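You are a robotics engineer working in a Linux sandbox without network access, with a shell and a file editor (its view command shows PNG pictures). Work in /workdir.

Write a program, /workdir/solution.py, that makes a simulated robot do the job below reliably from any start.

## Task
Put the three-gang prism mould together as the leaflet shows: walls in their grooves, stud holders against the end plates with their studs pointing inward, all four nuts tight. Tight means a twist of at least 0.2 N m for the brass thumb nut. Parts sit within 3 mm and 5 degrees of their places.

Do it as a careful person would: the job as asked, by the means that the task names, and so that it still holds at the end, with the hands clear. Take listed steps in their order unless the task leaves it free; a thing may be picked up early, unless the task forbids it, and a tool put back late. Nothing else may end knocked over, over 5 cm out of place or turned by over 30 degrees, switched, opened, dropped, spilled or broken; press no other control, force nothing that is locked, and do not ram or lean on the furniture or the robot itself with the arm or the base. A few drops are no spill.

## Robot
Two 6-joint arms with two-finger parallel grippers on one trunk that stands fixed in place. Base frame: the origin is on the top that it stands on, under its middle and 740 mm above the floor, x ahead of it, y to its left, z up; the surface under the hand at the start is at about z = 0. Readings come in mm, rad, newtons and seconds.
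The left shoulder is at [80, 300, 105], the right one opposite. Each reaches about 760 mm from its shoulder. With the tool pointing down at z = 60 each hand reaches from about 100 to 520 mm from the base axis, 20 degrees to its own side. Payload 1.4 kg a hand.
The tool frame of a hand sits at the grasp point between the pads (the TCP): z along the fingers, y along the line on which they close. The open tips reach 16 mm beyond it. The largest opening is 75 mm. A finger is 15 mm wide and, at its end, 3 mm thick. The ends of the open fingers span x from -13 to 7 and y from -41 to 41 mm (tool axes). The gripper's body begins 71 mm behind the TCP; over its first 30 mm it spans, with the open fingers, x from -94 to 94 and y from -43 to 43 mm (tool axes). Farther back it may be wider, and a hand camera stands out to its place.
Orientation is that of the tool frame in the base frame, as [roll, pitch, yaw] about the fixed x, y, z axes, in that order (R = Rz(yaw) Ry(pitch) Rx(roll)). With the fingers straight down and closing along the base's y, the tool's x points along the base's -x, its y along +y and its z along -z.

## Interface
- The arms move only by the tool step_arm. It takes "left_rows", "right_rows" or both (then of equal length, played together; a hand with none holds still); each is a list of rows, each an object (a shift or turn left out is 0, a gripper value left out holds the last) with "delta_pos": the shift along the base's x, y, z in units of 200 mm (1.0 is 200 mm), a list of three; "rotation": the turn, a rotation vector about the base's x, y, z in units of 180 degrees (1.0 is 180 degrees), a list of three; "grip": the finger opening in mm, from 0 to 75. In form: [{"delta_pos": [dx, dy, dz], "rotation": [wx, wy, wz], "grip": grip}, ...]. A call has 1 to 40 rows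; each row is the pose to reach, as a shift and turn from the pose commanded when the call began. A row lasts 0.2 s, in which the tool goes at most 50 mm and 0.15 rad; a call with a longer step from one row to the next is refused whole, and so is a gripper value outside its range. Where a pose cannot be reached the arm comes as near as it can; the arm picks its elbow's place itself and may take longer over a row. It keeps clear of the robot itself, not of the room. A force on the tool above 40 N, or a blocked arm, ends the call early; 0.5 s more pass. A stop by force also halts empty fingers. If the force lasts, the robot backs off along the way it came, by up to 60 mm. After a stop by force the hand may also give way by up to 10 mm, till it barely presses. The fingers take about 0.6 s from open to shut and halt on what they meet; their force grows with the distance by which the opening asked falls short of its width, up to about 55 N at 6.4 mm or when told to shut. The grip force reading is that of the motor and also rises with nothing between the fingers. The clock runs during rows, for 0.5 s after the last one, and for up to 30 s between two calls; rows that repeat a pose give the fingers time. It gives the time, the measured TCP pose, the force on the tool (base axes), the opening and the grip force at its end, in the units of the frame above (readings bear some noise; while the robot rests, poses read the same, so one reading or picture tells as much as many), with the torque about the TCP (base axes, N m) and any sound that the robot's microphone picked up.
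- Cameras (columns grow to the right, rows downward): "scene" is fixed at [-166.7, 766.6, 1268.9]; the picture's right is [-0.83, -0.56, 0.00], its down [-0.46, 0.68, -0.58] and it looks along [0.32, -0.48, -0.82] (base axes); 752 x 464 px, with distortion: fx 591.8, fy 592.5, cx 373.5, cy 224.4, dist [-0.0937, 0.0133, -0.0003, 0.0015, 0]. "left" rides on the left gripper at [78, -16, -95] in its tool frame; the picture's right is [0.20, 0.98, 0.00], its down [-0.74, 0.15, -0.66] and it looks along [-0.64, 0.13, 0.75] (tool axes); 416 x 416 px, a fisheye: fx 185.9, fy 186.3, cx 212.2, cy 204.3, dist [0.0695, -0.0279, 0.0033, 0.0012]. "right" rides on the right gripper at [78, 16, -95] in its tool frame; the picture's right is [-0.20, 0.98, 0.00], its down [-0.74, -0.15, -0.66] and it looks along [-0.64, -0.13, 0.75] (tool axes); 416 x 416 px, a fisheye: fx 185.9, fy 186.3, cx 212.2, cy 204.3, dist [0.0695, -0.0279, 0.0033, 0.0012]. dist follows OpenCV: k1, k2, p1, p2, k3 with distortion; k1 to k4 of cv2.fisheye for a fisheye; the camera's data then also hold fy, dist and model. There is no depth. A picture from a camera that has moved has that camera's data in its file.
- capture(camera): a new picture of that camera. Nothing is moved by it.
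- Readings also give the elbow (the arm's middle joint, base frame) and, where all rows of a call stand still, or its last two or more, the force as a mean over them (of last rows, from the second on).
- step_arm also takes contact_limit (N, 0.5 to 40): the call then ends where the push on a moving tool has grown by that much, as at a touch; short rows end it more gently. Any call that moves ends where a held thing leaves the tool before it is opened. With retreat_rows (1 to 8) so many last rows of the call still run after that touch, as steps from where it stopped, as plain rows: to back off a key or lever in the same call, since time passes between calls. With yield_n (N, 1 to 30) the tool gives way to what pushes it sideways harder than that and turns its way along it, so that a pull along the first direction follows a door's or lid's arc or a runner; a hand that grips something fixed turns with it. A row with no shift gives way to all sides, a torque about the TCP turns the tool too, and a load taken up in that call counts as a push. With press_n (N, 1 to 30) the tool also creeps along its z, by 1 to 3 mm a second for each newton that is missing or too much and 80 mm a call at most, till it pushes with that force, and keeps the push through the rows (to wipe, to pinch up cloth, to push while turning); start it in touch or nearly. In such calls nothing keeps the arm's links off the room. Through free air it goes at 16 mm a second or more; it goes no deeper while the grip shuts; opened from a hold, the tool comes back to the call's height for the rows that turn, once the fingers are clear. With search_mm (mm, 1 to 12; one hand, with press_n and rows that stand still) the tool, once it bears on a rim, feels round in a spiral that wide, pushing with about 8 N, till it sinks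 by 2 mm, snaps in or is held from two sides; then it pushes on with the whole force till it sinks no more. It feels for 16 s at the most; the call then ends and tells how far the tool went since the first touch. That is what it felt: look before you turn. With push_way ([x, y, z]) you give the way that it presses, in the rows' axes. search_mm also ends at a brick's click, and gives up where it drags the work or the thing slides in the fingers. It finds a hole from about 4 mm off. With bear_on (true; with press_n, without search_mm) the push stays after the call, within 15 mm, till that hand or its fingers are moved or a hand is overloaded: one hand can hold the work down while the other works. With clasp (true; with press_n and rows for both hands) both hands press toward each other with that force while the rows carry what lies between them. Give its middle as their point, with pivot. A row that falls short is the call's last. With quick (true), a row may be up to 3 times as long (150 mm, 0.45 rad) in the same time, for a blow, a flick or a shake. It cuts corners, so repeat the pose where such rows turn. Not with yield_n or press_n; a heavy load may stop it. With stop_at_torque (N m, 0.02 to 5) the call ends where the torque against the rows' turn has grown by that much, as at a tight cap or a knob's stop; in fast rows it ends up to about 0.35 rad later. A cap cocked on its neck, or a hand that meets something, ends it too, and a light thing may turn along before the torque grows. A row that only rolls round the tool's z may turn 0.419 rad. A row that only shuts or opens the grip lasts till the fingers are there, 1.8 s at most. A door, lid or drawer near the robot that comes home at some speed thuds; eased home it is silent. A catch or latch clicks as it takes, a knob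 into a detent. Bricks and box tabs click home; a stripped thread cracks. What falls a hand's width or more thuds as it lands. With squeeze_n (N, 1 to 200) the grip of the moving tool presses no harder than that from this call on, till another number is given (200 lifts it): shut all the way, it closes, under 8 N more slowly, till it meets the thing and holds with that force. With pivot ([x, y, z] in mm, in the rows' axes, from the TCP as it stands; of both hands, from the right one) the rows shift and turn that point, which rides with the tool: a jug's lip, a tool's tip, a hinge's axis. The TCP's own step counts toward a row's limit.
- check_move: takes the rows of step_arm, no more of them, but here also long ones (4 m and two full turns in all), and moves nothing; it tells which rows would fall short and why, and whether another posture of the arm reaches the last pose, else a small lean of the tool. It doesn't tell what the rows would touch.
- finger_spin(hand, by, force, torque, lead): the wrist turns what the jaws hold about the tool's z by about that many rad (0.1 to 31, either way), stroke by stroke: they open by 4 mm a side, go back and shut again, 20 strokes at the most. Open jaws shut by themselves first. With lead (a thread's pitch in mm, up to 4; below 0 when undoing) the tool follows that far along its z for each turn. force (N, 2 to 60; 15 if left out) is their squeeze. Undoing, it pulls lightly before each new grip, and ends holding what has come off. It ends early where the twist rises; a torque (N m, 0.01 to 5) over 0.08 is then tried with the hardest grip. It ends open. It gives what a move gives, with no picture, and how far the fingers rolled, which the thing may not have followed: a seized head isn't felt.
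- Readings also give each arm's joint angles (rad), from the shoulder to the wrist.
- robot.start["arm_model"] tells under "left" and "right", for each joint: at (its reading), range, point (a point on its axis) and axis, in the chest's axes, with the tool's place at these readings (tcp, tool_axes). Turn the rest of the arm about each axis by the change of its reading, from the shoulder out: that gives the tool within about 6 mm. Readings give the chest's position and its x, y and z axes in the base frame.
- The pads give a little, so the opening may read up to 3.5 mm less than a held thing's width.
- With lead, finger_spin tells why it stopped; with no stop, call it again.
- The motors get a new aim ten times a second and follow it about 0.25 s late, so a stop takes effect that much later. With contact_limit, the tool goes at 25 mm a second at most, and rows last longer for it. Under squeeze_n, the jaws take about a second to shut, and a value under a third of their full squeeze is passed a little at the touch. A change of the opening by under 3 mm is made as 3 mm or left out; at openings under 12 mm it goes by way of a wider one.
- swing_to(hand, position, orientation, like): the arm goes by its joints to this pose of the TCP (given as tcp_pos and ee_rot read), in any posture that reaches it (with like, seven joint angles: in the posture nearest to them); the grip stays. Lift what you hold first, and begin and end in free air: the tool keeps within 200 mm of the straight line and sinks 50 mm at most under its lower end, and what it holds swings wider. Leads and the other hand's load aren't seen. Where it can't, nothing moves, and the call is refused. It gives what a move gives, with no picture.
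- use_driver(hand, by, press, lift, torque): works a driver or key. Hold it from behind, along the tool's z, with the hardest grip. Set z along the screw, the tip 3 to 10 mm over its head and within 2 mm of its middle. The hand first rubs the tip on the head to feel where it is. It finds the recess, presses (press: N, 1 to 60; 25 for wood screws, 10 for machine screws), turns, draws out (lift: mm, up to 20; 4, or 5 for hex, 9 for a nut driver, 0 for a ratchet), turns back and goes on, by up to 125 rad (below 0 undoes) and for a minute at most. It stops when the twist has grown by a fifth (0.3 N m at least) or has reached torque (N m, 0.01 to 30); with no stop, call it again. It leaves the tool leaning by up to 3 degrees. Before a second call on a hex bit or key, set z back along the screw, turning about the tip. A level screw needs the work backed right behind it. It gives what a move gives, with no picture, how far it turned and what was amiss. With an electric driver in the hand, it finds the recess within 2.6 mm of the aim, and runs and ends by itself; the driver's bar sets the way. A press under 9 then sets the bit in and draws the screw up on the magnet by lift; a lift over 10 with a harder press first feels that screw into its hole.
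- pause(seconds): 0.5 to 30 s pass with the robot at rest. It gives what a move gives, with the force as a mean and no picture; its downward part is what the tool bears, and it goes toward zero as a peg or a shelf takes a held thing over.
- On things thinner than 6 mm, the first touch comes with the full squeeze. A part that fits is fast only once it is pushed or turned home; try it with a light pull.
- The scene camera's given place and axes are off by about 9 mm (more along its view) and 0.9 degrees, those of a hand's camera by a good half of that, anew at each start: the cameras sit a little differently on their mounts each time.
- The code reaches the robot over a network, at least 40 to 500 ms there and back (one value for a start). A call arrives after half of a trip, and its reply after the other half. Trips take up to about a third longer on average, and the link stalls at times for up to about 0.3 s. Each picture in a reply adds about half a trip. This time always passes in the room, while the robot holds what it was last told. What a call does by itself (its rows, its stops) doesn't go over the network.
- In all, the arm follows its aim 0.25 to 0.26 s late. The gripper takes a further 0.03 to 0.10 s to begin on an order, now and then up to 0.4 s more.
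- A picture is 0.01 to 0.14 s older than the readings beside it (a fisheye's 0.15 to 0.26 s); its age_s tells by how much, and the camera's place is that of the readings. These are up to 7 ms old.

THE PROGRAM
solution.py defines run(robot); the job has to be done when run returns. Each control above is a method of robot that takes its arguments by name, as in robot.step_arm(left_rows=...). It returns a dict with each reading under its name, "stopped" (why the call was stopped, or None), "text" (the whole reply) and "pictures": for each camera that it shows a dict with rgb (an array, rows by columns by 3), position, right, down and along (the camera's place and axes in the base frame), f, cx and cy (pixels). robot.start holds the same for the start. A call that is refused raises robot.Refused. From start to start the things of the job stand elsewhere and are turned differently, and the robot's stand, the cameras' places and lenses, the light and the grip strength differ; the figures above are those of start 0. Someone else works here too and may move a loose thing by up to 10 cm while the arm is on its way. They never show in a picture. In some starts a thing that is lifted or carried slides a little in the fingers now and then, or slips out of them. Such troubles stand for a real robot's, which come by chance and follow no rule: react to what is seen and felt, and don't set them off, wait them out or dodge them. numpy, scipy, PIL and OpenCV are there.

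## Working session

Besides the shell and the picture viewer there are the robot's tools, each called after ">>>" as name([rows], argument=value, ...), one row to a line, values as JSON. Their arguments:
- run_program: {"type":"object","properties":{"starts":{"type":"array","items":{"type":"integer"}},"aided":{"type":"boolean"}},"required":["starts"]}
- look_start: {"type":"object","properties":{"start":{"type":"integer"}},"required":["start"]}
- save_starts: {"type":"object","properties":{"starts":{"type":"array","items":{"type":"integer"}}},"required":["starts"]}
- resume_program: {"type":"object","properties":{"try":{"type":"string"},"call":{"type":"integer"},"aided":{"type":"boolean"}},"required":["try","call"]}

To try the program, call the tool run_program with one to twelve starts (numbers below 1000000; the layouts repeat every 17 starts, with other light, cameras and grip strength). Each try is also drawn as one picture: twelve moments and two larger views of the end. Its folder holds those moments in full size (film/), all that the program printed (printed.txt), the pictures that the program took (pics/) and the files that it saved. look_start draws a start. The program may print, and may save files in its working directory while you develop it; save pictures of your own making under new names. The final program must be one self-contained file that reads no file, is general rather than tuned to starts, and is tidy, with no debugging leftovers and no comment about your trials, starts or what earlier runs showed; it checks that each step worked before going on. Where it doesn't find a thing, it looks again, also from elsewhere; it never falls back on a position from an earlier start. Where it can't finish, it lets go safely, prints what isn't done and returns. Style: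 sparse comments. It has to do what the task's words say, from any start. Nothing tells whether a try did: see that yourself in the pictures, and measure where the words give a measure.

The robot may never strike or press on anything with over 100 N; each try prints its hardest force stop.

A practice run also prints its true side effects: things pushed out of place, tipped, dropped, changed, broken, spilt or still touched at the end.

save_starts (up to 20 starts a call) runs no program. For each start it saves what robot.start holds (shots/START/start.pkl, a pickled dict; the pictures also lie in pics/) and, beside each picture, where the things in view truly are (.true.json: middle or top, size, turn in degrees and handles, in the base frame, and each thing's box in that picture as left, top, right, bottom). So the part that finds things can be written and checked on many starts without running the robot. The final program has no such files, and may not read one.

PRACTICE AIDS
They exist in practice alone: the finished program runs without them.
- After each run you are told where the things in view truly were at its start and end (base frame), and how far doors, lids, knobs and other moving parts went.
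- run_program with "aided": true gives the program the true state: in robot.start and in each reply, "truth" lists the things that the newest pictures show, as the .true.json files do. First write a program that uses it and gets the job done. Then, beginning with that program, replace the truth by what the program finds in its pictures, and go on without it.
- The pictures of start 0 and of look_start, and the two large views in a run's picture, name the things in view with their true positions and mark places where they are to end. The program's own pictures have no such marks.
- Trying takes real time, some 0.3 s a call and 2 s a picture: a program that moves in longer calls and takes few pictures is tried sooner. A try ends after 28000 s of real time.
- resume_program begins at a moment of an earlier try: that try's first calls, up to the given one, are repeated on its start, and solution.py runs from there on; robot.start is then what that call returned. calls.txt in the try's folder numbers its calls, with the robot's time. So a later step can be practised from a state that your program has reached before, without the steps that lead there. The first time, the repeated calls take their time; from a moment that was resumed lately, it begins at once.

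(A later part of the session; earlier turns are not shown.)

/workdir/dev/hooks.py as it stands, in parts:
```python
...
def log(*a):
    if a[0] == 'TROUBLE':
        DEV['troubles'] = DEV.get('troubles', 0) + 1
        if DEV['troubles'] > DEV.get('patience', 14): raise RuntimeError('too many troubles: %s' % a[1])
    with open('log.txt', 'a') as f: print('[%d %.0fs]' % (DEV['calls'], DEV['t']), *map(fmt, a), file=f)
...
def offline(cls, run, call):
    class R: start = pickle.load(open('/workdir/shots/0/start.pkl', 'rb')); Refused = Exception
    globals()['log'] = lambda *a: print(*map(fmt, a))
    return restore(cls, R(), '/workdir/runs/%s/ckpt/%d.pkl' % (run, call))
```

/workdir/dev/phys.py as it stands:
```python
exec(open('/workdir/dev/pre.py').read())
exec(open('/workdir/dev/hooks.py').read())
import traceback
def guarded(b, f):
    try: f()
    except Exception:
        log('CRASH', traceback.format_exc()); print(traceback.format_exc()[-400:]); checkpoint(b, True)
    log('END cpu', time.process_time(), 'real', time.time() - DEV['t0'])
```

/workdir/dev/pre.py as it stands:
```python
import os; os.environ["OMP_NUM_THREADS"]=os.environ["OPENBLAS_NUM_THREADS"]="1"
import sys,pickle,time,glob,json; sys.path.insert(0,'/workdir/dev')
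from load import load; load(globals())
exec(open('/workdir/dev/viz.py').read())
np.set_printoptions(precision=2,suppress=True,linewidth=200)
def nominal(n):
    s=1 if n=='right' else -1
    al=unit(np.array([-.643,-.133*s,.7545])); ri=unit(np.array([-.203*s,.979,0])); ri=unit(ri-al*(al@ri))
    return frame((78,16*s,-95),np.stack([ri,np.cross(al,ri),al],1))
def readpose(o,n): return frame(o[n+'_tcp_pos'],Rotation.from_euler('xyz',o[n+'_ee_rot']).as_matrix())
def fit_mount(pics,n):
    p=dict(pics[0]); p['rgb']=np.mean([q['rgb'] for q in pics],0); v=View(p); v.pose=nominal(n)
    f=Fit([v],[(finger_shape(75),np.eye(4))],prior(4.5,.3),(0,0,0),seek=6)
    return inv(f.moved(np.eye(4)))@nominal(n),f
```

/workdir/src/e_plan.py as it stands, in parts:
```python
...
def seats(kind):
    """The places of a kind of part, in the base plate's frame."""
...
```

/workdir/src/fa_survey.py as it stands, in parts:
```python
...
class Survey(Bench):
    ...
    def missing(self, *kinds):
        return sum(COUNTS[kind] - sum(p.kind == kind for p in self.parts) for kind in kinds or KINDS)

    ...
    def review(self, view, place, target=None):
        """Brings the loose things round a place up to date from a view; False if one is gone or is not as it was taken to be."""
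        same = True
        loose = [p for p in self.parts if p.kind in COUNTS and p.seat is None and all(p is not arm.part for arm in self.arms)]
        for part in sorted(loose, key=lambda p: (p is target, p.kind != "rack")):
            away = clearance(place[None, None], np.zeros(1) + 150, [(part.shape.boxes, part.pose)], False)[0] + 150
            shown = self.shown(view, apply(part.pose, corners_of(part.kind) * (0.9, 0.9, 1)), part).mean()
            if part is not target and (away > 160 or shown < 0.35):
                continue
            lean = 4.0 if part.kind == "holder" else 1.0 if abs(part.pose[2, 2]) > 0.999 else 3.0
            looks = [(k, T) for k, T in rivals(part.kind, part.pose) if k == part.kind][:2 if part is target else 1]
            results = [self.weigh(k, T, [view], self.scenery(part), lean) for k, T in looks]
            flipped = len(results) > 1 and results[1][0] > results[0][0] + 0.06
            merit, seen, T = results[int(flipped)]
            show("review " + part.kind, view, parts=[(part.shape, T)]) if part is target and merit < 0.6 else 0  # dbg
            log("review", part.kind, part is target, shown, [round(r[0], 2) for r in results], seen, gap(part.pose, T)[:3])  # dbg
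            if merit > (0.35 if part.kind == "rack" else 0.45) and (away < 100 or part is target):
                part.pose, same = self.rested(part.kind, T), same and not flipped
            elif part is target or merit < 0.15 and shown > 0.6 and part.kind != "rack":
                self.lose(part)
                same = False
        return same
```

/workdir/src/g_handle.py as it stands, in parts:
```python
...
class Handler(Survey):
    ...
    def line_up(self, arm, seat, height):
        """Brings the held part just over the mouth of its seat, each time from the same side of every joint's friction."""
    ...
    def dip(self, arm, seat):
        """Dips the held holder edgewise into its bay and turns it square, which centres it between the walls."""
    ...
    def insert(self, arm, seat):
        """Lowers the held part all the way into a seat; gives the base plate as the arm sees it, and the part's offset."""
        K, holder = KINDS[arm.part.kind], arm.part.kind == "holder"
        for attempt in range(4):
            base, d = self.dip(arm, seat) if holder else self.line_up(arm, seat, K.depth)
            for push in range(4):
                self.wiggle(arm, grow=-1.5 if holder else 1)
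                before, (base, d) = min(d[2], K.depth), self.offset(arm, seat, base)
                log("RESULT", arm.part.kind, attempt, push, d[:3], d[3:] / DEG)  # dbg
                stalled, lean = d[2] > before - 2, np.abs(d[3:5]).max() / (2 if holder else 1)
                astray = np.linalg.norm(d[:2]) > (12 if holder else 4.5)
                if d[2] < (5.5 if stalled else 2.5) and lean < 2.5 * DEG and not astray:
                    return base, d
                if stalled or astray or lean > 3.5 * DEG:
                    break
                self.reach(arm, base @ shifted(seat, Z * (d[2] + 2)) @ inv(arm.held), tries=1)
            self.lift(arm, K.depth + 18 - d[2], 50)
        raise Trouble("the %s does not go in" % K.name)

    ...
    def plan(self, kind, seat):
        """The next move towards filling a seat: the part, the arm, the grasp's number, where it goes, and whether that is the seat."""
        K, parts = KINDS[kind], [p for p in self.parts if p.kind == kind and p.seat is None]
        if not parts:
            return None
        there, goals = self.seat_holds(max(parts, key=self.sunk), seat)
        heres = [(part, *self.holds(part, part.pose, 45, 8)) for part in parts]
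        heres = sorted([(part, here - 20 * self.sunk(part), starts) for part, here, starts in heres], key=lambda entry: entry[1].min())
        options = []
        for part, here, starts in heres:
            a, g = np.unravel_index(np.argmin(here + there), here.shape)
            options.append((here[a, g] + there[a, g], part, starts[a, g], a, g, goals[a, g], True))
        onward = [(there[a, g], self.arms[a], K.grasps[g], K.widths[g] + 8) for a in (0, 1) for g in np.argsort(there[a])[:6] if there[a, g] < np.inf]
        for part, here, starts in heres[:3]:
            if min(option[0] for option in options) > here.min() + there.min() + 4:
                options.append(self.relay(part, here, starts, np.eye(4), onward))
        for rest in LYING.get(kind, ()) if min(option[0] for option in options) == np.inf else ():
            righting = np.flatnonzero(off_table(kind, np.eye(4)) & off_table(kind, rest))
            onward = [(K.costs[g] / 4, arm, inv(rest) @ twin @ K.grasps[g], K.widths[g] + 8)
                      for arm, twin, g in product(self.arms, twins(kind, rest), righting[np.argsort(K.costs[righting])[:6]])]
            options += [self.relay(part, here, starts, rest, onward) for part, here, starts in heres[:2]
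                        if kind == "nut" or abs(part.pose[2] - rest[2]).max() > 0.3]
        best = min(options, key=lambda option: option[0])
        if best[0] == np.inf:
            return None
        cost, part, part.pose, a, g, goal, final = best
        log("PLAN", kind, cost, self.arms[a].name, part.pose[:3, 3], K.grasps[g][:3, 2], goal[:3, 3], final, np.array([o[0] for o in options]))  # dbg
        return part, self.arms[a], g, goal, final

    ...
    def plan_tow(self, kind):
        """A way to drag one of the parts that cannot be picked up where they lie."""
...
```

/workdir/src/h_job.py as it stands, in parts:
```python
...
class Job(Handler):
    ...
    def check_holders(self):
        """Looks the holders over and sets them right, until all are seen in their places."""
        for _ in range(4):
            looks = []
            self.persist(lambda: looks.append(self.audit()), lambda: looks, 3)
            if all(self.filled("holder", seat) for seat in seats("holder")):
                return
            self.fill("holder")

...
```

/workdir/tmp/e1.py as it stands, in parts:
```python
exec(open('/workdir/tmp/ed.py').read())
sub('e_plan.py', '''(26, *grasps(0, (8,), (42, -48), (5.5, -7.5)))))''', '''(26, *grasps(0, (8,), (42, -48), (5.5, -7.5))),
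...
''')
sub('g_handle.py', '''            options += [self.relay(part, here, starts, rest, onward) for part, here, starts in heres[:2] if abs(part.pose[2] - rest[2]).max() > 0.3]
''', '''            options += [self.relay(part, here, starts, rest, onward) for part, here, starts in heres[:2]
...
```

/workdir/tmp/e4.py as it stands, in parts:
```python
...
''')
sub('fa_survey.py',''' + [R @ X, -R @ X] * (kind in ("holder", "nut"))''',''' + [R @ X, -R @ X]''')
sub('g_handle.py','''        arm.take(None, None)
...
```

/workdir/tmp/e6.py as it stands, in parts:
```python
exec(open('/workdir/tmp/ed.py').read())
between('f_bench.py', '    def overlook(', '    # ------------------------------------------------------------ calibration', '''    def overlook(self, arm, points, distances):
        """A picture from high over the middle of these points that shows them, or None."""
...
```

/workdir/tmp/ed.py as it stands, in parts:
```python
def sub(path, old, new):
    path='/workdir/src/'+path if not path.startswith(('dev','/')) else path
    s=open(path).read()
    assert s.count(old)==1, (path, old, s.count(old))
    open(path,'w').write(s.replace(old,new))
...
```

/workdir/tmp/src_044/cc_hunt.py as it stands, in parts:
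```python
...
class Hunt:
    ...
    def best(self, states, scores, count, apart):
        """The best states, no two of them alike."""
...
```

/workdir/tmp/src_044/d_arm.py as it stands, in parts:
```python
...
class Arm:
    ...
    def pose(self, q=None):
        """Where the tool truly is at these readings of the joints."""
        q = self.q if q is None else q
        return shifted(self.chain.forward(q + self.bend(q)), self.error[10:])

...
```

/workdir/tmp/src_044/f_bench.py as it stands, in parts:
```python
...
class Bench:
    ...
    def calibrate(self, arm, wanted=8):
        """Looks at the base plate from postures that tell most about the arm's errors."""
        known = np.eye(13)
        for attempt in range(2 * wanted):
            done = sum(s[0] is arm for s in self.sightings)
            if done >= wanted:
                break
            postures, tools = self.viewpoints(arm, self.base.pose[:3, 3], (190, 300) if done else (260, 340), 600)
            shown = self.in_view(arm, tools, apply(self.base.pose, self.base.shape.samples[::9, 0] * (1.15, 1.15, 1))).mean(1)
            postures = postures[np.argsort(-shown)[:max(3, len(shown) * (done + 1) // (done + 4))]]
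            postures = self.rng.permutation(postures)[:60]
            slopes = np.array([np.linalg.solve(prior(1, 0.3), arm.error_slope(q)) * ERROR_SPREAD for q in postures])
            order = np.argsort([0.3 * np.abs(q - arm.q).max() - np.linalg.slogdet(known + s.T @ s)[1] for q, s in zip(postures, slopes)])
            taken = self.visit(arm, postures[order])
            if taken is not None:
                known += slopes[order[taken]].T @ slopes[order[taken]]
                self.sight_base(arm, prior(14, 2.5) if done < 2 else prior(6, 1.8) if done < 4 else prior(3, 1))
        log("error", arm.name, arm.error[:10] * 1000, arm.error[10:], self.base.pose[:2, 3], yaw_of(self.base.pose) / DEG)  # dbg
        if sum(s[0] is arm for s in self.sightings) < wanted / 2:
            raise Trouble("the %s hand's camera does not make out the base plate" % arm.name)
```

```bash
cd /workdir; cat > tmp/w14.py <<'EOF'
import sys
exec(open('/workdir/dev/phys.py').read())
runs={}
for d in sorted(glob.glob('/workdir/runs/04[23]_*')+glob.glob('/workdir/runs/036_*')):
    cs=sorted(int(os.path.basename(c)[:-4]) for c in glob.glob(d+'/ckpt/*.pkl'))
    if cs: runs[int(d.split('start')[1])%17]=(os.path.basename(d),cs[0])
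for lay in sorted(runs)[int(sys.argv[1])::2]:
    b=offline(Job,*runs[lay]); globals()['log']=lambda *a:0
    out=[]; t=time.process_time()
    for kind in KINDS:
        for seat in seats(kind):
            s=seat@LOOSE_HOLDER if kind=='holder' else seat
            for n in range(5):
                m=b.plan(kind,s)
                if m:
                    part,arm,g,goal,final=m
                    out.append(kind[0].upper() if final else 'r' if KINDS[kind].seating[g] else 'f')
                    if final: part.seat=seat; part.pose=b.base.pose@seat; break
                    part.pose=goal
                else:
                    m=b.plan_tow(kind)
                    out.append('t' if m else '!')
                    if m: m[1].pose=m[-1]
                    else: break
        out.append(' ')
    print(lay,runs[lay],''.join(out),'missing',b.missing(),'%.0fs'%(time.process_time()-t),flush=True)
EOF
(python3 tmp/w14.py 0 > tmp/a.out 2>&1 &); timeout 570 python3 tmp/w14.py 1; cat tmp/a.out
```

```text
1 ('043_start86', 80) trEtrE WWWtW HrHrHHfHfH BtB NNNN  missing 0 102s
3 ('043_start71', 76) ErE WrWrWrW HHHHHfH BB NNNN  missing 0 39s
5 ('043_start73', 103) ErE WWWW HHHHHH BB NNNN  missing 0 32s
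7 ('043_start75', 87) ErE rWrWWW rHHHHHH BB NNNN  missing 0 41s
9 ('036_start60', 88) ErE WWWrW rHHHHHrH BB NNNN  missing 0 48s
13 ('043_start64', 91) ErE WWWW rHHHHHrH BB NNNN  missing 0 49s
15 ('043_start66', 108) ErE rWWWW HHHHHH BtB NNNN  missing 0 44s
0 ('043_start68', 89) ErE rWWWW rHHHHrHrH BB NNNN  missing 0 61s
2 ('043_start70', 83) ErE WWWW rHHHHrHrH BB NNNN  missing 0 56s
4 ('043_start72', 88) ErE WWWW HHHHHH BB NNNN  missing 0 24s
6 ('043_start74', 92) rErE WrWrWW HHHHHH BB NNNN  missing 0 35s
8 ('036_start59', 84) EE WWWW rHrHrHrHrHrH rBB NNNN  missing 0 65s
10 ('036_start61', 83) ErE WWWW HHHHHrH BB NNNN  missing 0 33s
14 ('043_start65', 77) ErE rWrWWrW HHHHHrH BB NNNN  missing 0 36s
```

```bash
cd /workdir; grep -h "TROUBLE" runs/0{3[1-9],4}*/log.txt | sed 's/^\[[^]]*\] //' | cut -c1-90 | sed 's/[0-9.]\+/N/g' | sort | uniq -c | sort -rn; grep -l "left the\|leaves the\|slipped" runs/0{3[1-9],4}*/log.txt; grep -h -B12 "STOPPED" runs/043*/log.txt | grep -E "STOPPED" | grep -v "torque" | cut -c1-150 | head
```

```text
     19 TROUBLE there is no free way for the left hand
     16 TROUBLE the clamp bar does not go in
     13 TROUBLE stopped in row N (right hand): the held thing left the tool; the commanded pose is
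     12 TROUBLE the fingers missed the clamp bar
     11 TROUBLE there is no place to put the thumb nut down
      8 TROUBLE stopped in row N (left hand): the held thing left the tool; the commanded pose is 
      7 TROUBLE the wall does not go in
      4 TROUBLE the stud holder does not go in
      4 TROUBLE the fingers missed the stud holder
      4 TROUBLE a stud holder does not sit against its end plate
      3 TROUBLE there is no room to turn a stud holder over its bay
      3 TROUBLE the stud holder is not where it was
      3 TROUBLE the left arm refused a move (it found no way there; nothing moved)
      3 TROUBLE stopped in row N (left hand): the force on the tool passed its limit at N N (the 
      3 TROUBLE a thumb nut does not catch its thread
      2 TROUBLE there is no free way for the right hand
      2 TROUBLE the wall cannot be set in as it is held
      2 TROUBLE the right arm refused a move (row N steps farther than a row can; nothing moved)
      2 TROUBLE the left hand does not get to the wall
      2 TROUBLE the fingers missed the wall
      2 TROUBLE a thumb nut is out of reach
      1 TROUBLE the stud holder cannot be set in as it is held
      1 TROUBLE the right hand does not get to the wall
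      1 TROUBLE the right arm refused a move (it found no way there; nothing moved)
      1 TROUBLE the place for the wall is not free
      1 TROUBLE stopped in row N (right hand): the held thing left the tool; the commanded pose i
runs/032_start39/log.txt
runs/032_start40/log.txt
runs/033_start42/log.txt
runs/033_start43/log.txt
runs/033_start45/log.txt
runs/033_start46/log.txt
runs/033_start48/log.txt
runs/033_start49/log.txt
runs/036_start51/log.txt
runs/036_start54/log.txt
runs/036_start59/log.txt
runs/043_start74/log.txt
runs/043_start75/log.txt
[123 325s] STOPPED stopped in row 8 (right hand): the held thing left the tool; the commanded pose is now the measured one
[225 521s] STOPPED stopped in row 5 (right hand): the held thing left the tool; the commanded pose is now the measured one
[882 1868s] STOPPED stopped in row 1 (left hand): the held thing left the tool; the commanded pose is now the measured one
```

```bash
cd /workdir; for f in runs/03[236]*/log.txt runs/043*/log.txt; do grep -E "PLAN [a-z]|TROUBLE stopped.*left the tool|TIGHTEN" $f | grep -B1 "TROUBLE" | grep -v "^--" | cut -c1-70 | sed "s#^#$(dirname $f | cut -c6-) #"; done
```

```text
032_start39 [266 550s] PLAN wall 1.40 left [450.58 207.15   0.  ] [ 0.  0. -1.] [2
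032_start39 [282 572s] TROUBLE stopped in row 5 (left hand): the held thing left t
032_start40 [658 1113s] PLAN holder 4.69 right [ 229.35 -120.54    0.  ] [ 0.1   0
032_start40 [668 1123s] TROUBLE stopped in row 7 (right hand): the held thing left
033_start42 [372 728s] PLAN holder 5.97 right [ 307.22 -163.75    8.  ] [ 0.21  0.
033_start42 [385 750s] TROUBLE stopped in row 6 (right hand): the held thing left 
033_start43 [210 514s] PLAN wall 1.61 left [222.81 223.27   0.  ] [ 0.1   0.   -0.
033_start43 [223 534s] TROUBLE stopped in row 4 (left hand): the held thing left t
033_start45 [296 600s] PLAN holder 5.46 right [ 282.99 -228.56    8.  ] [-0.41  0.
033_start45 [312 626s] TROUBLE stopped in row 9 (right hand): the held thing left 
033_start45 [724 1376s] PLAN nut 4.97 left [109.73  -8.63   0.  ] [ 0.41  0.   -0.
033_start45 [734 1392s] TROUBLE stopped in row 7 (left hand): the held thing left 
033_start46 [1448 2486s] PLAN bar 16.52 right [260.49  59.87   0.  ] [ 0.21  0.   
033_start46 [1517 2600s] TROUBLE stopped in row 6 (right hand): the held thing lef
033_start48 [289 597s] PLAN holder 1.65 right [ 427.16 -281.44    0.  ] [-0.1   0.
033_start48 [305 618s] TROUBLE stopped in row 4 (right hand): the held thing left 
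033_start48 [443 856s] PLAN holder 1.29 right [ 318.89 -281.59    8.  ] [ 0.  0. -
033_start48 [458 876s] TROUBLE stopped in row 8 (right hand): the held thing left 
033_start48 [520 982s] PLAN holder 9.16 right [ 379.52 -289.16   13.93] [ 0.   -0.
033_start48 [536 1005s] TROUBLE stopped in row 9 (right hand): the held thing left
033_start49 [115 294s] PLAN end 6.63 left [212.01 364.91   0.  ] [ 0.21 -0.   -0.9
033_start49 [145 359s] TROUBLE stopped in row 3 (left hand): the held thing left t
033_start49 [603 1214s] PLAN bar 3.57 right [ 503.27 -514.38    0.  ] [ 0.  0. -1.
033_start49 [623 1246s] TROUBLE stopped in row 5 (right hand): the held thing left
036_start51 [621 1287s] PLAN bar 9.69 right [ 377.57 -407.02    0.  ] [ 0.41  0.  
036_start51 [631 1309s] TROUBLE stopped in row 9 (right hand): the held thing left
036_start54 [106 233s] PLAN end 7.23 left [248.6  319.33   0.  ] [-0.21  0.   -0.9
036_start54 [136 270s] TROUBLE stopped in row 5 (left hand): the held thing left t
036_start54 [139 274s] PLAN end 5.20 right [ 173.89 -124.61    0.  ] [ 0.1   0.   
036_start54 [152 296s] TROUBLE stopped in row 7 (right hand): the held thing left 
036_start54 [344 608s] PLAN wall 1.58 right [261.    60.87   0.  ] [ 0.1   0.   -0
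036_start54 [358 630s] TROUBLE stopped in row 5 (right hand): the held thing left 
036_start54 [469 800s] PLAN holder 2.14 right [ 328.83 -392.73    8.  ] [-0.1   0.
036_start54 [484 821s] TROUBLE stopped in row 12 (right hand): the held thing left
036_start59 [167 326s] PLAN wall 1.17 left [364.99 335.76   0.  ] [ 0.  0. -1.] [4
036_start59 [183 344s] TROUBLE stopped in row 5 (left hand): the held thing left t
036_start59 [293 526s] PLAN holder 1.41 left [232.64  34.09   0.  ] [-0.1   0.   -
036_start59 [308 548s] TROUBLE stopped in row 5 (left hand): the held thing left t
043_start74 [112 301s] PLAN end 3.26 right [231.13 -92.5    0.  ] [-0.21  0.   -0.
043_start74 [124 326s] TROUBLE stopped in row 8 (right hand): the held thing left 
043_start74 [210 494s] PLAN wall 4.29 right [214.37 120.4    0.  ] [ 0.21  0.   -0
043_start74 [226 522s] TROUBLE stopped in row 5 (right hand): the held thing left 
043_start75 [803 1678s] TIGHTEN left 1.57 [ 0.41  0.   -0.91]
043_start75 [883 1869s] TROUBLE stopped in row 1 (left hand): the held thing left 
```

```bash
cd /workdir; python3 - <<'EOF'
exec(open('/workdir/tmp/ed.py').read())
sub('f_bench.py','for attempt in range(2 * wanted):','for _ in range(2 * wanted):')
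sub('g_handle.py','''        for attempt in range(4):
            base, d = self.dip(arm, seat) if holder else self.line_up(arm, seat, K.depth)
            for push in range(4):''','''        for _ in range(4):
            base, d = self.dip(arm, seat) if holder else self.line_up(arm, seat, K.depth)
            for _ in range(4):''')
sub('g_handle.py','log("RESULT", arm.part.kind, attempt, push, d[:3]','log("RESULT", arm.part.kind, d[:3]')
sub('fa_survey.py','merit, seen, T = results[int(flipped)]','merit, _, T = results[int(flipped)]')
sub('fa_survey.py','[round(r[0], 2) for r in results], seen, gap(part.pose, T)[:3])','[round(r[0], 2) for r in results], results[0][1], gap(part.pose, T)[:3])')
sub('g_handle.py','cost, part, part.pose, a, g, goal, final = best','_, part, part.pose, a, g, goal, final = best')
sub('g_handle.py','log("PLAN", kind, cost,','log("PLAN", kind, best[0],')
EOF
rm -rf tmp/src_049; cp -r src tmp/src_049; bash dev/full.sh; python3 -c "exec(open('/workdir/dev/phys.py').read()); print('ok')"
```

```text
ok
```

>>> run_program(starts=[76,77,78,79,80,81,82,83,84,85,120,87])

```text
start 76: the program ran to its end; ended at 259 s after 104 calls; force stops 0; side effects: none; picture: runs/049_start76/film.png
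truly, at the start (base frame, mm): studded base plate middle [383.0, 91.0, 34.0], turned -93.0 degrees; grooved end plate middle [322.0, 568.0, 20.0], turned -109.0 degrees; grooved end plate middle [258.0, 482.0, 20.0], turned 71.0 degrees; mould wall middle [225.0, 271.0, 20.0], turned -106.0 degrees; mould wall middle [308.0, 332.0, 20.0], turned -91.0 degrees; mould wall middle [372.0, 332.0, 20.0], turned -75.0 degrees; mould wall middle [488.0, 482.0, 20.0], turned -48.0 degrees; brass stud holder middle [236.0, -183.0, 28.0], turned -83.0 degrees; brass stud holder middle [243.0, -243.0, 28.0], turned -83.0 degrees; brass stud holder middle [250.0, -302.0, 28.0], turned -83.0 degrees; brass stud holder middle [306.0, -160.0, 28.0], turned 97.0 degrees; brass stud holder middle [313.0, -219.0, 28.0], turned 97.0 degrees; brass stud holder middle [320.0, -279.0, 28.0], turned 97.0 degrees; blue clamp bar middle [326.0, -476.0, 5.0], turned 85.0 degrees; blue clamp bar middle [390.0, -381.0, 5.0], turned -89.0 degrees; brass thumb nut middle [163.0, 158.0, 8.0], turned 21.0 degrees
truly, at the end (base frame, mm): studded base plate middle [383.0, 91.0, 34.0], turned -93.0 degrees; grooved end plate middle [322.0, 568.0, 20.0], turned -109.0 degrees; grooved end plate middle [258.0, 482.0, 20.0], turned 71.0 degrees; mould wall middle [225.0, 271.0, 20.0], turned -106.0 degrees; mould wall middle [308.0, 332.0, 20.0], turned -91.0 degrees; mould wall middle [372.0, 332.0, 20.0], turned -75.0 degrees; mould wall middle [488.0, 482.0, 20.0], turned -48.0 degrees; brass stud holder middle [243.0, -243.0, 28.0], turned -83.0 degrees; brass stud holder middle [250.0, -302.0, 28.0], turned -83.0 degrees; brass stud holder middle [306.0, -160.0, 28.0], turned 97.0 degrees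; brass stud holder middle [313.0, -219.0, 28.0], turned 97.0 degrees; brass stud holder middle [320.0, -279.0, 28.0], turned 97.0 degrees; blue clamp bar middle [326.0, -476.0, 5.0], turned 85.0 degrees; blue clamp bar middle [390.0, -381.0, 5.0], turned -89.0 degrees; brass thumb nut middle [163.0, 158.0, 8.0], turned 21.0 degrees; brass thumb nut middle [208.0, 97.0, 8.0], turned 32.0 degrees
The mould is not finished: the base plate is not to be seen.
Not in place: 2 x end plate
Not in place: 4 x wall
Not in place: 6 x stud holder
Not in place: 2 x clamp bar
Not in place and tight: 4 x thumb nut

start 77: the program ran to its end; ended at 2056 s after 1144 calls; force stops 0; side effects: none; picture: runs/049_start77/film.png
truly, at the start (base frame, mm): studded base plate middle [328.0, -38.0, 34.0], turned -79.0 degrees; grooved end plate middle [164.0, 449.0, 20.0], turned -107.0 degrees; grooved end plate middle [356.0, 400.0, 20.0], turned 87.0 degrees; mould wall middle [146.0, 207.0, 20.0], turned -96.0 degrees; mould wall middle [229.0, 221.0, 20.0], turned -88.0 degrees; mould wall middle [338.0, 258.0, 20.0], turned -58.0 degrees; mould wall middle [445.0, 238.0, 20.0], turned -93.0 degrees; brass stud holder middle [246.0, -250.0, 28.0], turned -84.0 degrees; brass stud holder middle [252.0, -310.0, 28.0], turned -84.0 degrees; brass stud holder middle [258.0, -370.0, 28.0], turned -84.0 degrees; brass stud holder middle [316.0, -228.0, 28.0], turned 96.0 degrees; brass stud holder middle [322.0, -288.0, 28.0], turned 96.0 degrees; brass stud holder middle [328.0, -348.0, 28.0], turned 96.0 degrees; blue clamp bar middle [465.0, -439.0, 5.0], turned 112.0 degrees; blue clamp bar middle [264.0, -490.0, 5.0], turned 106.0 degrees; brass thumb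 nut middle [38.0, 138.0, 8.0], turned -66.0 degrees
truly, at the end (base frame, mm): studded base plate middle [328.0, -38.0, 34.0], turned -79.0 degrees; grooved end plate middle [345.0, -131.0, 30.0], turned -80.0 degrees; grooved end plate middle [310.0, 55.0, 30.0], turned 100.0 degrees; mould wall middle [254.0, -51.0, 30.0], turned 100.0 degrees; mould wall middle [352.0, -34.0, 30.0], turned -80.0 degrees; mould wall middle [402.0, -25.0, 30.0], turned -80.0 degrees; mould wall middle [303.0, -43.0, 30.0], turned -80.0 degrees; brass stud holder middle [292.0, -122.0, 30.0], turned 100.0 degrees; brass stud holder middle [314.0, 37.0, 30.0], turned -79.0 degrees; brass stud holder middle [264.0, 28.0, 30.0], turned -79.0 degrees; brass stud holder middle [391.0, -104.0, 30.0], turned 100.0 degrees; brass stud holder middle [342.0, -113.0, 30.0], turned 100.0 degrees; blue clamp bar middle [345.0, -132.0, 55.0], turned 101.0 degrees; blue clamp bar middle [311.0, 55.0, 55.0], turned 101.0 degrees; brass thumb nut middle [261.0, 46.0, 68.0], turned 93.0 degrees; brass thumb nut middle [395.0, -122.0, 68.0], turned 73.0 degrees
The mould is put together and its four nuts are tight.

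start 78: the program ran to its end; ended at 2130 s after 1083 calls; force stops 0; side effects: none; picture: runs/049_start78/film.png
truly, at the start (base frame, mm): studded base plate middle [354.0, -44.0, 34.0], turned -82.0 degrees; grooved end plate middle [215.0, 496.0, 20.0], turned -50.0 degrees; grooved end plate middle [357.0, 394.0, 20.0], turned 84.0 degrees; mould wall middle [261.0, 224.0, 20.0], turned -100.0 degrees; mould wall middle [304.0, 206.0, 20.0], turned -90.0 degrees; mould wall middle [335.0, 260.0, 20.0], turned -88.0 degrees; mould wall middle [454.0, 291.0, 20.0], turned -141.0 degrees; brass stud holder middle [267.0, -243.0, 28.0], turned -91.0 degrees; brass stud holder middle [266.0, -303.0, 28.0], turned -91.0 degrees; brass stud holder middle [266.0, -363.0, 28.0], turned -91.0 degrees; brass stud holder middle [339.0, -229.0, 28.0], turned 89.0 degrees; brass stud holder middle [339.0, -289.0, 28.0], turned 89.0 degrees; brass stud holder middle [477.0, -378.0, 20.0], turned -44.0 degrees; blue clamp bar middle [177.0, -440.0, 5.0], turned -89.0 degrees; blue clamp bar middle [367.0, -514.0, 5.0], turned 39.0 degrees; brass thumb nut middle [128.0, 48.0, 8.0], turned 168.0 degrees
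truly, at the end (base frame, mm): studded base plate middle [354.0, -43.0, 34.0], turned -82.0 degrees; grooved end plate middle [368.0, -137.0, 30.0], turned -82.0 degrees; grooved end plate middle [340.0, 51.0, 30.0], turned 99.0 degrees; mould wall middle [379.0, -40.0, 30.0], turned -82.0 degrees; mould wall middle [329.0, -48.0, 30.0], turned -82.0 degrees; mould wall middle [280.0, -55.0, 30.0], turned -82.0 degrees; mould wall middle [428.0, -33.0, 30.0], turned 98.0 degrees; brass stud holder middle [344.0, 32.0, 30.0], turned -82.0 degrees; brass stud holder middle [294.0, 24.0, 30.0], turned -81.0 degrees; brass stud holder middle [365.0, -119.0, 30.0], turned 98.0 degrees; brass stud holder middle [414.0, -112.0, 30.0], turned 99.0 degrees; brass stud holder middle [315.0, -127.0, 30.0], turned 98.0 degrees; blue clamp bar middle [368.0, -137.0, 55.0], turned -81.0 degrees; blue clamp bar middle [341.0, 51.0, 55.0], turned 98.0 degrees; brass thumb nut middle [389.0, 58.0, 68.0], turned -82.0 degrees; brass thumb nut middle [290.0, 43.0, 68.0], turned -6.0 degrees
The mould is put together and its four nuts are tight.

start 79: the program ran to its end; ended at 2490 s after 1174 calls; force stops 0; side effects: none; picture: runs/049_start79/film.png
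truly, at the start (base frame, mm): studded base plate middle [399.0, -50.0, 34.0], turned -93.0 degrees; grooved end plate middle [155.0, 475.0, 20.0], turned 120.0 degrees; grooved end plate middle [344.0, 411.0, 20.0], turned 72.0 degrees; mould wall middle [247.0, 160.0, 20.0], turned -89.0 degrees; mould wall middle [304.0, 224.0, 20.0], turned -95.0 degrees; mould wall middle [356.0, 232.0, 20.0], turned 84.0 degrees; mould wall middle [405.0, 225.0, 20.0], turned -86.0 degrees; brass stud holder middle [269.0, -234.0, 28.0], turned -93.0 degrees; brass stud holder middle [266.0, -294.0, 28.0], turned -93.0 degrees; brass stud holder middle [263.0, -353.0, 28.0], turned -93.0 degrees; brass stud holder middle [342.0, -222.0, 28.0], turned 87.0 degrees; brass stud holder middle [339.0, -282.0, 28.0], turned 87.0 degrees; brass stud holder middle [336.0, -342.0, 28.0], turned 87.0 degrees; blue clamp bar middle [198.0, -532.0, 5.0], turned 170.0 degrees; blue clamp bar middle [468.0, -459.0, 5.0], turned 124.0 degrees; brass thumb nut middle [95.0, -10.0, 8.0], turned -70.0 degrees
truly, at the end (base frame, mm): studded base plate middle [400.0, -50.0, 34.0], turned -93.0 degrees; grooved end plate middle [395.0, -145.0, 30.0], turned -93.0 degrees; grooved end plate middle [405.0, 44.0, 30.0], turned 87.0 degrees; mould wall middle [475.0, -54.0, 30.0], turned -93.0 degrees; mould wall middle [425.0, -52.0, 30.0], turned -93.0 degrees; mould wall middle [375.0, -49.0, 30.0], turned 87.0 degrees; mould wall middle [325.0, -46.0, 30.0], turned -93.0 degrees; brass stud holder middle [454.0, 23.0, 30.0], turned -93.0 degrees; brass stud holder middle [404.0, 26.0, 30.0], turned -93.0 degrees; brass stud holder middle [354.0, 28.0, 30.0], turned -93.0 degrees; brass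 stud holder middle [345.0, -124.0, 30.0], turned 87.0 degrees; brass stud holder middle [446.0, -129.0, 30.0], turned 87.0 degrees; brass stud holder middle [396.0, -126.0, 30.0], turned 87.0 degrees; blue clamp bar middle [405.0, 45.0, 55.0], turned -92.0 degrees; blue clamp bar middle [395.0, -145.0, 55.0], turned 87.0 degrees; brass thumb nut middle [355.0, 48.0, 68.0], turned 25.0 degrees
The mould is put together and its four nuts are tight.

start 80: the program ran to its end; ended at 2669 s after 1160 calls; force stops 0; side effects: none; picture: runs/049_start80/film.png
truly, at the start (base frame, mm): studded base plate middle [399.0, -29.0, 34.0], turned -90.0 degrees; grooved end plate middle [263.0, 463.0, 20.0], turned 73.0 degrees; grooved end plate middle [248.0, 401.0, 20.0], turned 91.0 degrees; mould wall middle [221.0, 121.0, 20.0], turned -102.0 degrees; mould wall middle [297.0, 205.0, 20.0], turned -74.0 degrees; mould wall middle [376.0, 207.0, 20.0], turned -81.0 degrees; mould wall middle [491.0, 263.0, 20.0], turned 97.0 degrees; brass stud holder middle [306.0, -194.0, 24.0], turned -5.0 degrees; brass stud holder middle [304.0, -307.0, 28.0], turned -96.0 degrees; brass stud holder middle [297.0, -366.0, 28.0], turned -96.0 degrees; brass stud holder middle [423.0, -205.0, 20.0], turned 149.0 degrees; brass stud holder middle [377.0, -300.0, 28.0], turned 84.0 degrees; brass stud holder middle [415.0, -363.0, 24.0], turned 87.0 degrees; blue clamp bar middle [258.0, -534.0, 5.0], turned -125.0 degrees; blue clamp bar middle [224.0, -288.0, 5.0], turned -176.0 degrees; brass thumb nut middle [77.0, 23.0, 8.0], turned 45.0 degrees
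truly, at the end (base frame, mm): studded base plate middle [399.0, -29.0, 34.0], turned -90.0 degrees; grooved end plate middle [399.0, -124.0, 30.0], turned -90.0 degrees; grooved end plate middle [400.0, 66.0, 30.0], turned 90.0 degrees; mould wall middle [424.0, -30.0, 30.0], turned -90.0 degrees; mould wall middle [374.0, -29.0, 30.0], turned -90.0 degrees; mould wall middle [475.0, -30.0, 30.0], turned -90.0 degrees; mould wall middle [324.0, -29.0, 30.0], turned 90.0 degrees; brass stud holder middle [348.0, -105.0, 30.0], turned 90.0 degrees; brass stud holder middle [450.0, 47.0, 30.0], turned -90.0 degrees; brass stud holder middle [349.0, 47.0, 30.0], turned -90.0 degrees; brass stud holder middle [449.0, -106.0, 30.0], turned 90.0 degrees; brass stud holder middle [400.0, 47.0, 30.0], turned -90.0 degrees; brass stud holder middle [399.0, -105.0, 30.0], turned 90.0 degrees; blue clamp bar middle [400.0, 67.0, 55.0], turned 90.0 degrees; blue clamp bar middle [399.0, -124.0, 55.0], turned -90.0 degrees; brass thumb nut middle [448.0, -124.0, 68.0], turned -44.0 degrees
The mould is put together and its four nuts are tight.

start 81: the program ran to its end; ended at 1908 s after 1051 calls; force stops 0; side effects: none; picture: runs/049_start81/film.png
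truly, at the start (base frame, mm): studded base plate middle [349.0, -23.0, 34.0], turned -88.0 degrees; grooved end plate middle [318.0, 466.0, 20.0], turned -67.0 degrees; grooved end plate middle [388.0, 395.0, 20.0], turned 95.0 degrees; mould wall middle [243.0, 212.0, 20.0], turned -95.0 degrees; mould wall middle [387.0, 245.0, 20.0], turned -88.0 degrees; mould wall middle [326.0, 250.0, 20.0], turned -102.0 degrees; mould wall middle [506.0, 307.0, 20.0], turned 21.0 degrees; brass stud holder middle [276.0, -214.0, 28.0], turned -118.0 degrees; brass stud holder middle [248.0, -268.0, 28.0], turned -118.0 degrees; brass stud holder middle [220.0, -321.0, 28.0], turned -118.0 degrees; brass stud holder middle [347.0, -235.0, 28.0], turned 62.0 degrees; brass stud holder middle [319.0, -288.0, 28.0], turned 62.0 degrees; brass stud holder middle [291.0, -341.0, 28.0], turned 62.0 degrees; blue clamp bar middle [300.0, -429.0, 5.0], turned 88.0 degrees; blue clamp bar middle [284.0, -551.0, 5.0], turned 127.0 degrees; brass thumb nut middle [88.0, 117.0, 8.0], turned 102.0 degrees
truly, at the end (base frame, mm): studded base plate middle [349.0, -23.0, 34.0], turned -88.0 degrees; grooved end plate middle [352.0, -118.0, 30.0], turned -89.0 degrees; grooved end plate middle [346.0, 71.0, 30.0], turned 92.0 degrees; mould wall middle [374.0, -23.0, 30.0], turned -88.0 degrees; mould wall middle [274.0, -26.0, 30.0], turned -88.0 degrees; mould wall middle [324.0, -24.0, 30.0], turned 92.0 degrees; mould wall middle [424.0, -21.0, 30.0], turned -88.0 degrees; brass stud holder middle [347.0, 53.0, 30.0], turned -88.0 degrees; brass stud holder middle [296.0, 51.0, 30.0], turned -88.0 degrees; brass stud holder middle [301.0, -101.0, 30.0], turned 91.0 degrees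; brass stud holder middle [352.0, -100.0, 30.0], turned 92.0 degrees; brass stud holder middle [401.0, -98.0, 30.0], turned 92.0 degrees; brass stud holder middle [397.0, 54.0, 30.0], turned -88.0 degrees; blue clamp bar middle [347.0, 71.0, 55.0], turned 92.0 degrees; blue clamp bar middle [352.0, -119.0, 55.0], turned -88.0 degrees; brass thumb nut middle [402.0, -117.0, 68.0], turned 82.0 degrees
The mould is put together and its four nuts are tight.

start 82: the program ran to its end; ended at 2047 s after 1080 calls; force stops 0; side effects: none; picture: runs/049_start82/film.png
truly, at the start (base frame, mm): studded base plate middle [341.0, -90.0, 34.0], turned -90.0 degrees; grooved end plate middle [272.0, 408.0, 20.0], turned 121.0 degrees; grooved end plate middle [281.0, 316.0, 20.0], turned 96.0 degrees; mould wall middle [115.0, 62.0, 20.0], turned -115.0 degrees; mould wall middle [265.0, 193.0, 20.0], turned -81.0 degrees; mould wall middle [323.0, 154.0, 20.0], turned -98.0 degrees; mould wall middle [508.0, 280.0, 20.0], turned -139.0 degrees; brass stud holder middle [252.0, -286.0, 28.0], turned -91.0 degrees; brass stud holder middle [252.0, -346.0, 28.0], turned -91.0 degrees; brass stud holder middle [167.0, -400.0, 20.0], turned 130.0 degrees; brass stud holder middle [324.0, -272.0, 28.0], turned 89.0 degrees; brass stud holder middle [435.0, -285.0, 20.0], turned -64.0 degrees; brass stud holder middle [444.0, -437.0, 20.0], turned -179.0 degrees; blue clamp bar middle [438.0, -524.0, 5.0], turned -86.0 degrees; blue clamp bar middle [346.0, -625.0, 5.0], turned -124.0 degrees; brass thumb nut middle [192.0, 53.0, 8.0], turned -91.0 degrees
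truly, at the end (base frame, mm): studded base plate middle [341.0, -90.0, 34.0], turned -90.0 degrees; grooved end plate middle [341.0, 5.0, 30.0], turned 90.0 degrees; grooved end plate middle [342.0, -185.0, 30.0], turned -90.0 degrees; mould wall middle [266.0, -90.0, 30.0], turned 90.0 degrees; mould wall middle [366.0, -90.0, 30.0], turned 90.0 degrees; mould wall middle [417.0, -90.0, 30.0], turned 90.0 degrees; mould wall middle [317.0, -90.0, 30.0], turned 90.0 degrees; brass stud holder middle [291.0, -14.0, 30.0], turned -90.0 degrees; brass stud holder middle [292.0, -166.0, 30.0], turned 90.0 degrees; brass stud holder middle [342.0, -166.0, 30.0], turned 90.0 degrees; brass stud holder middle [392.0, -166.0, 30.0], turned 90.0 degrees; brass stud holder middle [392.0, -14.0, 30.0], turned -90.0 degrees; brass stud holder middle [342.0, -14.0, 30.0], turned -90.0 degrees; blue clamp bar middle [341.0, 5.0, 55.0], turned -89.0 degrees; blue clamp bar middle [342.0, -185.0, 55.0], turned -90.0 degrees; brass thumb nut middle [391.0, -184.0, 68.0], turned 22.0 degrees
The mould is put together and its four nuts are tight.

start 83: the program ran to its end; ended at 1886 s after 1034 calls; force stops 0; side effects: none; picture: runs/049_start83/film.png
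truly, at the start (base frame, mm): studded base plate middle [356.0, -41.0, 34.0], turned -96.0 degrees; grooved end plate middle [350.0, 480.0, 20.0], turned 41.0 degrees; grooved end plate middle [231.0, 362.0, 20.0], turned 90.0 degrees; mould wall middle [268.0, 217.0, 20.0], turned -90.0 degrees; mould wall middle [309.0, 229.0, 20.0], turned -92.0 degrees; mould wall middle [374.0, 214.0, 20.0], turned -93.0 degrees; mould wall middle [548.0, 254.0, 20.0], turned -170.0 degrees; brass stud holder middle [289.0, -234.0, 28.0], turned -86.0 degrees; brass stud holder middle [293.0, -294.0, 28.0], turned -86.0 degrees; brass stud holder middle [297.0, -354.0, 28.0], turned -86.0 degrees; brass stud holder middle [360.0, -215.0, 28.0], turned 94.0 degrees; brass stud holder middle [364.0, -275.0, 28.0], turned 94.0 degrees; brass stud holder middle [368.0, -334.0, 28.0], turned 94.0 degrees; blue clamp bar middle [231.0, -478.0, 5.0], turned -78.0 degrees; blue clamp bar middle [525.0, -510.0, 5.0], turned 152.0 degrees; brass thumb nut middle [100.0, 42.0, 8.0], turned -123.0 degrees
truly, at the end (base frame, mm): studded base plate middle [356.0, -41.0, 34.0], turned -96.0 degrees; grooved end plate middle [366.0, 53.0, 30.0], turned 84.0 degrees; grooved end plate middle [347.0, -136.0, 30.0], turned -96.0 degrees; mould wall middle [382.0, -44.0, 30.0], turned -96.0 degrees; mould wall middle [431.0, -49.0, 30.0], turned -96.0 degrees; mould wall middle [332.0, -39.0, 30.0], turned -96.0 degrees; mould wall middle [282.0, -34.0, 30.0], turned 84.0 degrees; brass stud holder middle [414.0, 29.0, 30.0], turned -96.0 degrees; brass stud holder middle [315.0, 39.0, 30.0], turned -96.0 degrees; brass stud holder middle [364.0, 34.0, 30.0], turned -96.0 degrees;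 brass stud holder middle [299.0, -112.0, 30.0], turned 84.0 degrees; brass stud holder middle [399.0, -122.0, 30.0], turned 84.0 degrees; brass stud holder middle [349.0, -117.0, 30.0], turned 84.0 degrees; blue clamp bar middle [366.0, 53.0, 55.0], turned 85.0 degrees; blue clamp bar middle [346.0, -137.0, 55.0], turned -96.0 degrees; brass thumb nut middle [397.0, -141.0, 68.0], turned -5.0 degrees
The mould is put together and its four nuts are tight.

start 84: the program ran to its end; ended at 2139 s after 1149 calls; force stops 0; side effects: none; picture: runs/049_start84/film.png
truly, at the start (base frame, mm): studded base plate middle [379.0, -35.0, 34.0], turned -85.0 degrees; grooved end plate middle [150.0, 479.0, 20.0], turned -137.0 degrees; grooved end plate middle [343.0, 395.0, 20.0], turned 109.0 degrees; mould wall middle [206.0, 256.0, 20.0], turned -85.0 degrees; mould wall middle [302.0, 229.0, 20.0], turned -77.0 degrees; mould wall middle [358.0, 240.0, 20.0], turned -89.0 degrees; mould wall middle [492.0, 314.0, 20.0], turned -16.0 degrees; brass stud holder middle [268.0, -239.0, 28.0], turned -86.0 degrees; brass stud holder middle [272.0, -299.0, 28.0], turned -86.0 degrees; brass stud holder middle [277.0, -358.0, 28.0], turned -86.0 degrees; brass stud holder middle [339.0, -219.0, 28.0], turned 94.0 degrees; brass stud holder middle [343.0, -279.0, 28.0], turned 94.0 degrees; brass stud holder middle [347.0, -338.0, 28.0], turned 94.0 degrees; blue clamp bar middle [516.0, -392.0, 5.0], turned 122.0 degrees; blue clamp bar middle [82.0, -424.0, 5.0], turned 100.0 degrees; brass thumb nut middle [64.0, 105.0, 8.0], turned 67.0 degrees
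truly, at the end (base frame, mm): studded base plate middle [379.0, -34.0, 34.0], turned -85.0 degrees; grooved end plate middle [387.0, -129.0, 30.0], turned -85.0 degrees; grooved end plate middle [371.0, 60.0, 30.0], turned 95.0 degrees; mould wall middle [304.0, -42.0, 30.0], turned -85.0 degrees; mould wall middle [454.0, -28.0, 30.0], turned -85.0 degrees; mould wall middle [354.0, -37.0, 30.0], turned -85.0 degrees; mould wall middle [404.0, -33.0, 30.0], turned -85.0 degrees; brass stud holder middle [335.0, -115.0, 30.0], turned 95.0 degrees; brass stud holder middle [323.0, 37.0, 30.0], turned -85.0 degrees; brass stud holder middle [372.0, 41.0, 30.0], turned -85.0 degrees; brass stud holder middle [436.0, -106.0, 30.0], turned 95.0 degrees; brass stud holder middle [423.0, 46.0, 30.0], turned -85.0 degrees; brass stud holder middle [386.0, -111.0, 30.0], turned 95.0 degrees; blue clamp bar middle [371.0, 60.0, 55.0], turned 96.0 degrees; blue clamp bar middle [386.0, -128.0, 55.0], turned -85.0 degrees; brass thumb nut middle [437.0, -124.0, 68.0], turned 4.0 degrees
The mould is put together and its four nuts are tight.

start 85: the program ran to its end; ended at 2151 s after 1203 calls; force stops 0; side effects: none; picture: runs/049_start85/film.png
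truly, at the start (base frame, mm): studded base plate middle [385.0, -34.0, 34.0], turned -96.0 degrees; grooved end plate middle [460.0, 462.0, 20.0], turned 65.0 degrees; grooved end plate middle [245.0, 380.0, 20.0], turned -90.0 degrees; mould wall middle [199.0, 246.0, 20.0], turned -115.0 degrees; mould wall middle [278.0, 263.0, 20.0], turned -80.0 degrees; mould wall middle [338.0, 222.0, 20.0], turned -91.0 degrees; mould wall middle [442.0, 245.0, 20.0], turned 120.0 degrees; brass stud holder middle [244.0, -222.0, 28.0], turned -93.0 degrees; brass stud holder middle [241.0, -282.0, 28.0], turned -93.0 degrees; brass stud holder middle [238.0, -342.0, 28.0], turned -93.0 degrees; brass stud holder middle [316.0, -211.0, 28.0], turned 87.0 degrees; brass stud holder middle [313.0, -271.0, 28.0], turned 87.0 degrees; brass stud holder middle [310.0, -331.0, 28.0], turned 87.0 degrees; blue clamp bar middle [388.0, -407.0, 5.0], turned -91.0 degrees; blue clamp bar middle [295.0, -561.0, 5.0], turned 117.0 degrees; brass thumb nut middle [138.0, 49.0, 8.0], turned 83.0 degrees
truly, at the end (base frame, mm): studded base plate middle [385.0, -34.0, 34.0], turned -96.0 degrees; grooved end plate middle [395.0, 61.0, 30.0], turned 84.0 degrees; grooved end plate middle [377.0, -128.0, 30.0], turned -96.0 degrees; mould wall middle [311.0, -26.0, 30.0], turned 84.0 degrees; mould wall middle [361.0, -32.0, 30.0], turned -96.0 degrees; mould wall middle [461.0, -42.0, 30.0], turned 84.0 degrees; mould wall middle [411.0, -37.0, 30.0], turned 84.0 degrees; brass stud holder middle [393.0, 42.0, 30.0], turned -95.0 degrees; brass stud holder middle [329.0, -105.0, 30.0], turned 84.0 degrees; brass stud holder middle [379.0, -110.0, 30.0], turned 84.0 degrees; brass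 stud holder middle [428.0, -115.0, 30.0], turned 84.0 degrees; brass stud holder middle [444.0, 37.0, 30.0], turned -96.0 degrees; brass stud holder middle [343.0, 47.0, 30.0], turned -95.0 degrees; blue clamp bar middle [396.0, 61.0, 55.0], turned -95.0 degrees; blue clamp bar middle [377.0, -129.0, 55.0], turned 85.0 degrees; brass thumb nut middle [345.0, 66.0, 68.0], turned 172.0 degrees
The mould is put together and its four nuts are tight.

start 120: the program ran to its end; ended at 2397 s after 1280 calls; force stops 0; side effects: none; picture: runs/049_start120/film.png
truly, at the start (base frame, mm): studded base plate middle [401.0, 137.0, 34.0], turned -139.0 degrees; grooved end plate middle [713.0, 519.0, 20.0], turned 61.0 degrees; grooved end plate middle [693.0, 444.0, 20.0], turned 49.0 degrees; mould wall middle [492.0, 458.0, 20.0], turned -155.0 degrees; mould wall middle [546.0, 399.0, 20.0], turned -136.0 degrees; mould wall middle [567.0, 313.0, 20.0], turned -132.0 degrees; mould wall middle [715.0, 258.0, 20.0], turned 168.0 degrees; brass stud holder middle [137.0, 232.0, 20.0], turned 159.0 degrees; brass stud holder middle [149.0, 12.0, 28.0], turned -139.0 degrees; brass stud holder middle [104.0, -28.0, 28.0], turned -139.0 degrees; brass stud holder middle [207.0, -33.0, 28.0], turned 41.0 degrees; brass stud holder middle [162.0, -72.0, 28.0], turned 41.0 degrees; blue clamp bar middle [189.0, -180.0, 5.0], turned 141.0 degrees; blue clamp bar middle [-41.0, -87.0, 5.0], turned 45.0 degrees; brass thumb nut middle [345.0, 411.0, 8.0], turned 59.0 degrees; brass thumb nut middle [234.0, 308.0, 8.0], turned -81.0 degrees
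truly, at the end (base frame, mm): studded base plate middle [401.0, 137.0, 34.0], turned -139.0 degrees; grooved end plate middle [329.0, 75.0, 30.0], turned -139.0 degrees; mould wall middle [451.0, 80.0, 30.0], turned -139.0 degrees; mould wall middle [418.0, 118.0, 30.0], turned -139.0 degrees; mould wall middle [385.0, 156.0, 30.0], turned -140.0 degrees; mould wall middle [352.0, 194.0, 30.0], turned -140.0 degrees; brass stud holder middle [310.0, 126.0, 30.0], turned 41.0 degrees; brass stud holder middle [492.0, 148.0, 30.0], turned -139.0 degrees; brass stud holder middle [344.0, 87.0, 30.0], turned 41.0 degrees; brass stud holder middle [459.0, 186.0, 30.0], turned -139.0 degrees; brass stud holder middle [426.0, 224.0, 30.0], turned -139.0 degrees; brass stud holder middle [376.0, 49.0, 30.0], turned 41.0 degrees; blue clamp bar middle [473.0, 198.0, 55.0], turned -138.0 degrees; blue clamp bar middle [329.0, 75.0, 55.0], turned 40.0 degrees; brass thumb nut middle [505.0, 161.0, 68.0], turned 49.0 degrees; brass thumb nut middle [362.0, 37.0, 68.0], turned -120.0 degrees
The mould is put together and its four nuts are tight.

start 87: the program ran to its end; ended at 2111 s after 1129 calls; force stops 0; side effects: none; picture: runs/049_start87/film.png
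truly, at the start (base frame, mm): studded base plate middle [366.0, -28.0, 34.0], turned -95.0 degrees; grooved end plate middle [260.0, 481.0, 20.0], turned 111.0 degrees; grooved end plate middle [332.0, 383.0, 20.0], turned 76.0 degrees; mould wall middle [242.0, 239.0, 20.0], turned -71.0 degrees; mould wall middle [312.0, 236.0, 20.0], turned -91.0 degrees; mould wall middle [379.0, 222.0, 20.0], turned -88.0 degrees; mould wall middle [512.0, 271.0, 20.0], turned 41.0 degrees; brass stud holder middle [270.0, -226.0, 28.0], turned -100.0 degrees; brass stud holder middle [259.0, -285.0, 28.0], turned -100.0 degrees; brass stud holder middle [248.0, -344.0, 28.0], turned -100.0 degrees; brass stud holder middle [343.0, -225.0, 28.0], turned 80.0 degrees; brass stud holder middle [333.0, -284.0, 28.0], turned 80.0 degrees; brass stud holder middle [322.0, -343.0, 28.0], turned 80.0 degrees; blue clamp bar middle [312.0, -446.0, 5.0], turned 76.0 degrees; blue clamp bar middle [416.0, -279.0, 5.0], turned 6.0 degrees; brass thumb nut middle [117.0, 81.0, 8.0], turned -120.0 degrees
truly, at the end (base frame, mm): studded base plate middle [366.0, -28.0, 34.0], turned -95.0 degrees; grooved end plate middle [375.0, 67.0, 30.0], turned 85.0 degrees; grooved end plate middle [358.0, -122.0, 30.0], turned -95.0 degrees; mould wall middle [391.0, -30.0, 30.0], turned -95.0 degrees; mould wall middle [341.0, -26.0, 30.0], turned -95.0 degrees; mould wall middle [291.0, -21.0, 30.0], turned -95.0 degrees; mould wall middle [441.0, -35.0, 30.0], turned -95.0 degrees; brass stud holder middle [324.0, 53.0, 30.0], turned -95.0 degrees; brass stud holder middle [360.0, -104.0, 30.0], turned 85.0 degrees; brass stud holder middle [310.0, -100.0, 30.0], turned 85.0 degrees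; brass stud holder middle [410.0, -108.0, 30.0], turned 85.0 degrees; brass stud holder middle [373.0, 48.0, 30.0], turned -95.0 degrees; brass stud holder middle [424.0, 43.0, 30.0], turned -95.0 degrees; blue clamp bar middle [375.0, 67.0, 55.0], turned 85.0 degrees; blue clamp bar middle [357.0, -122.0, 55.0], turned -95.0 degrees; brass thumb nut middle [325.0, 71.0, 68.0], turned -42.0 degrees
The mould is put together and its four nuts are tight.
```

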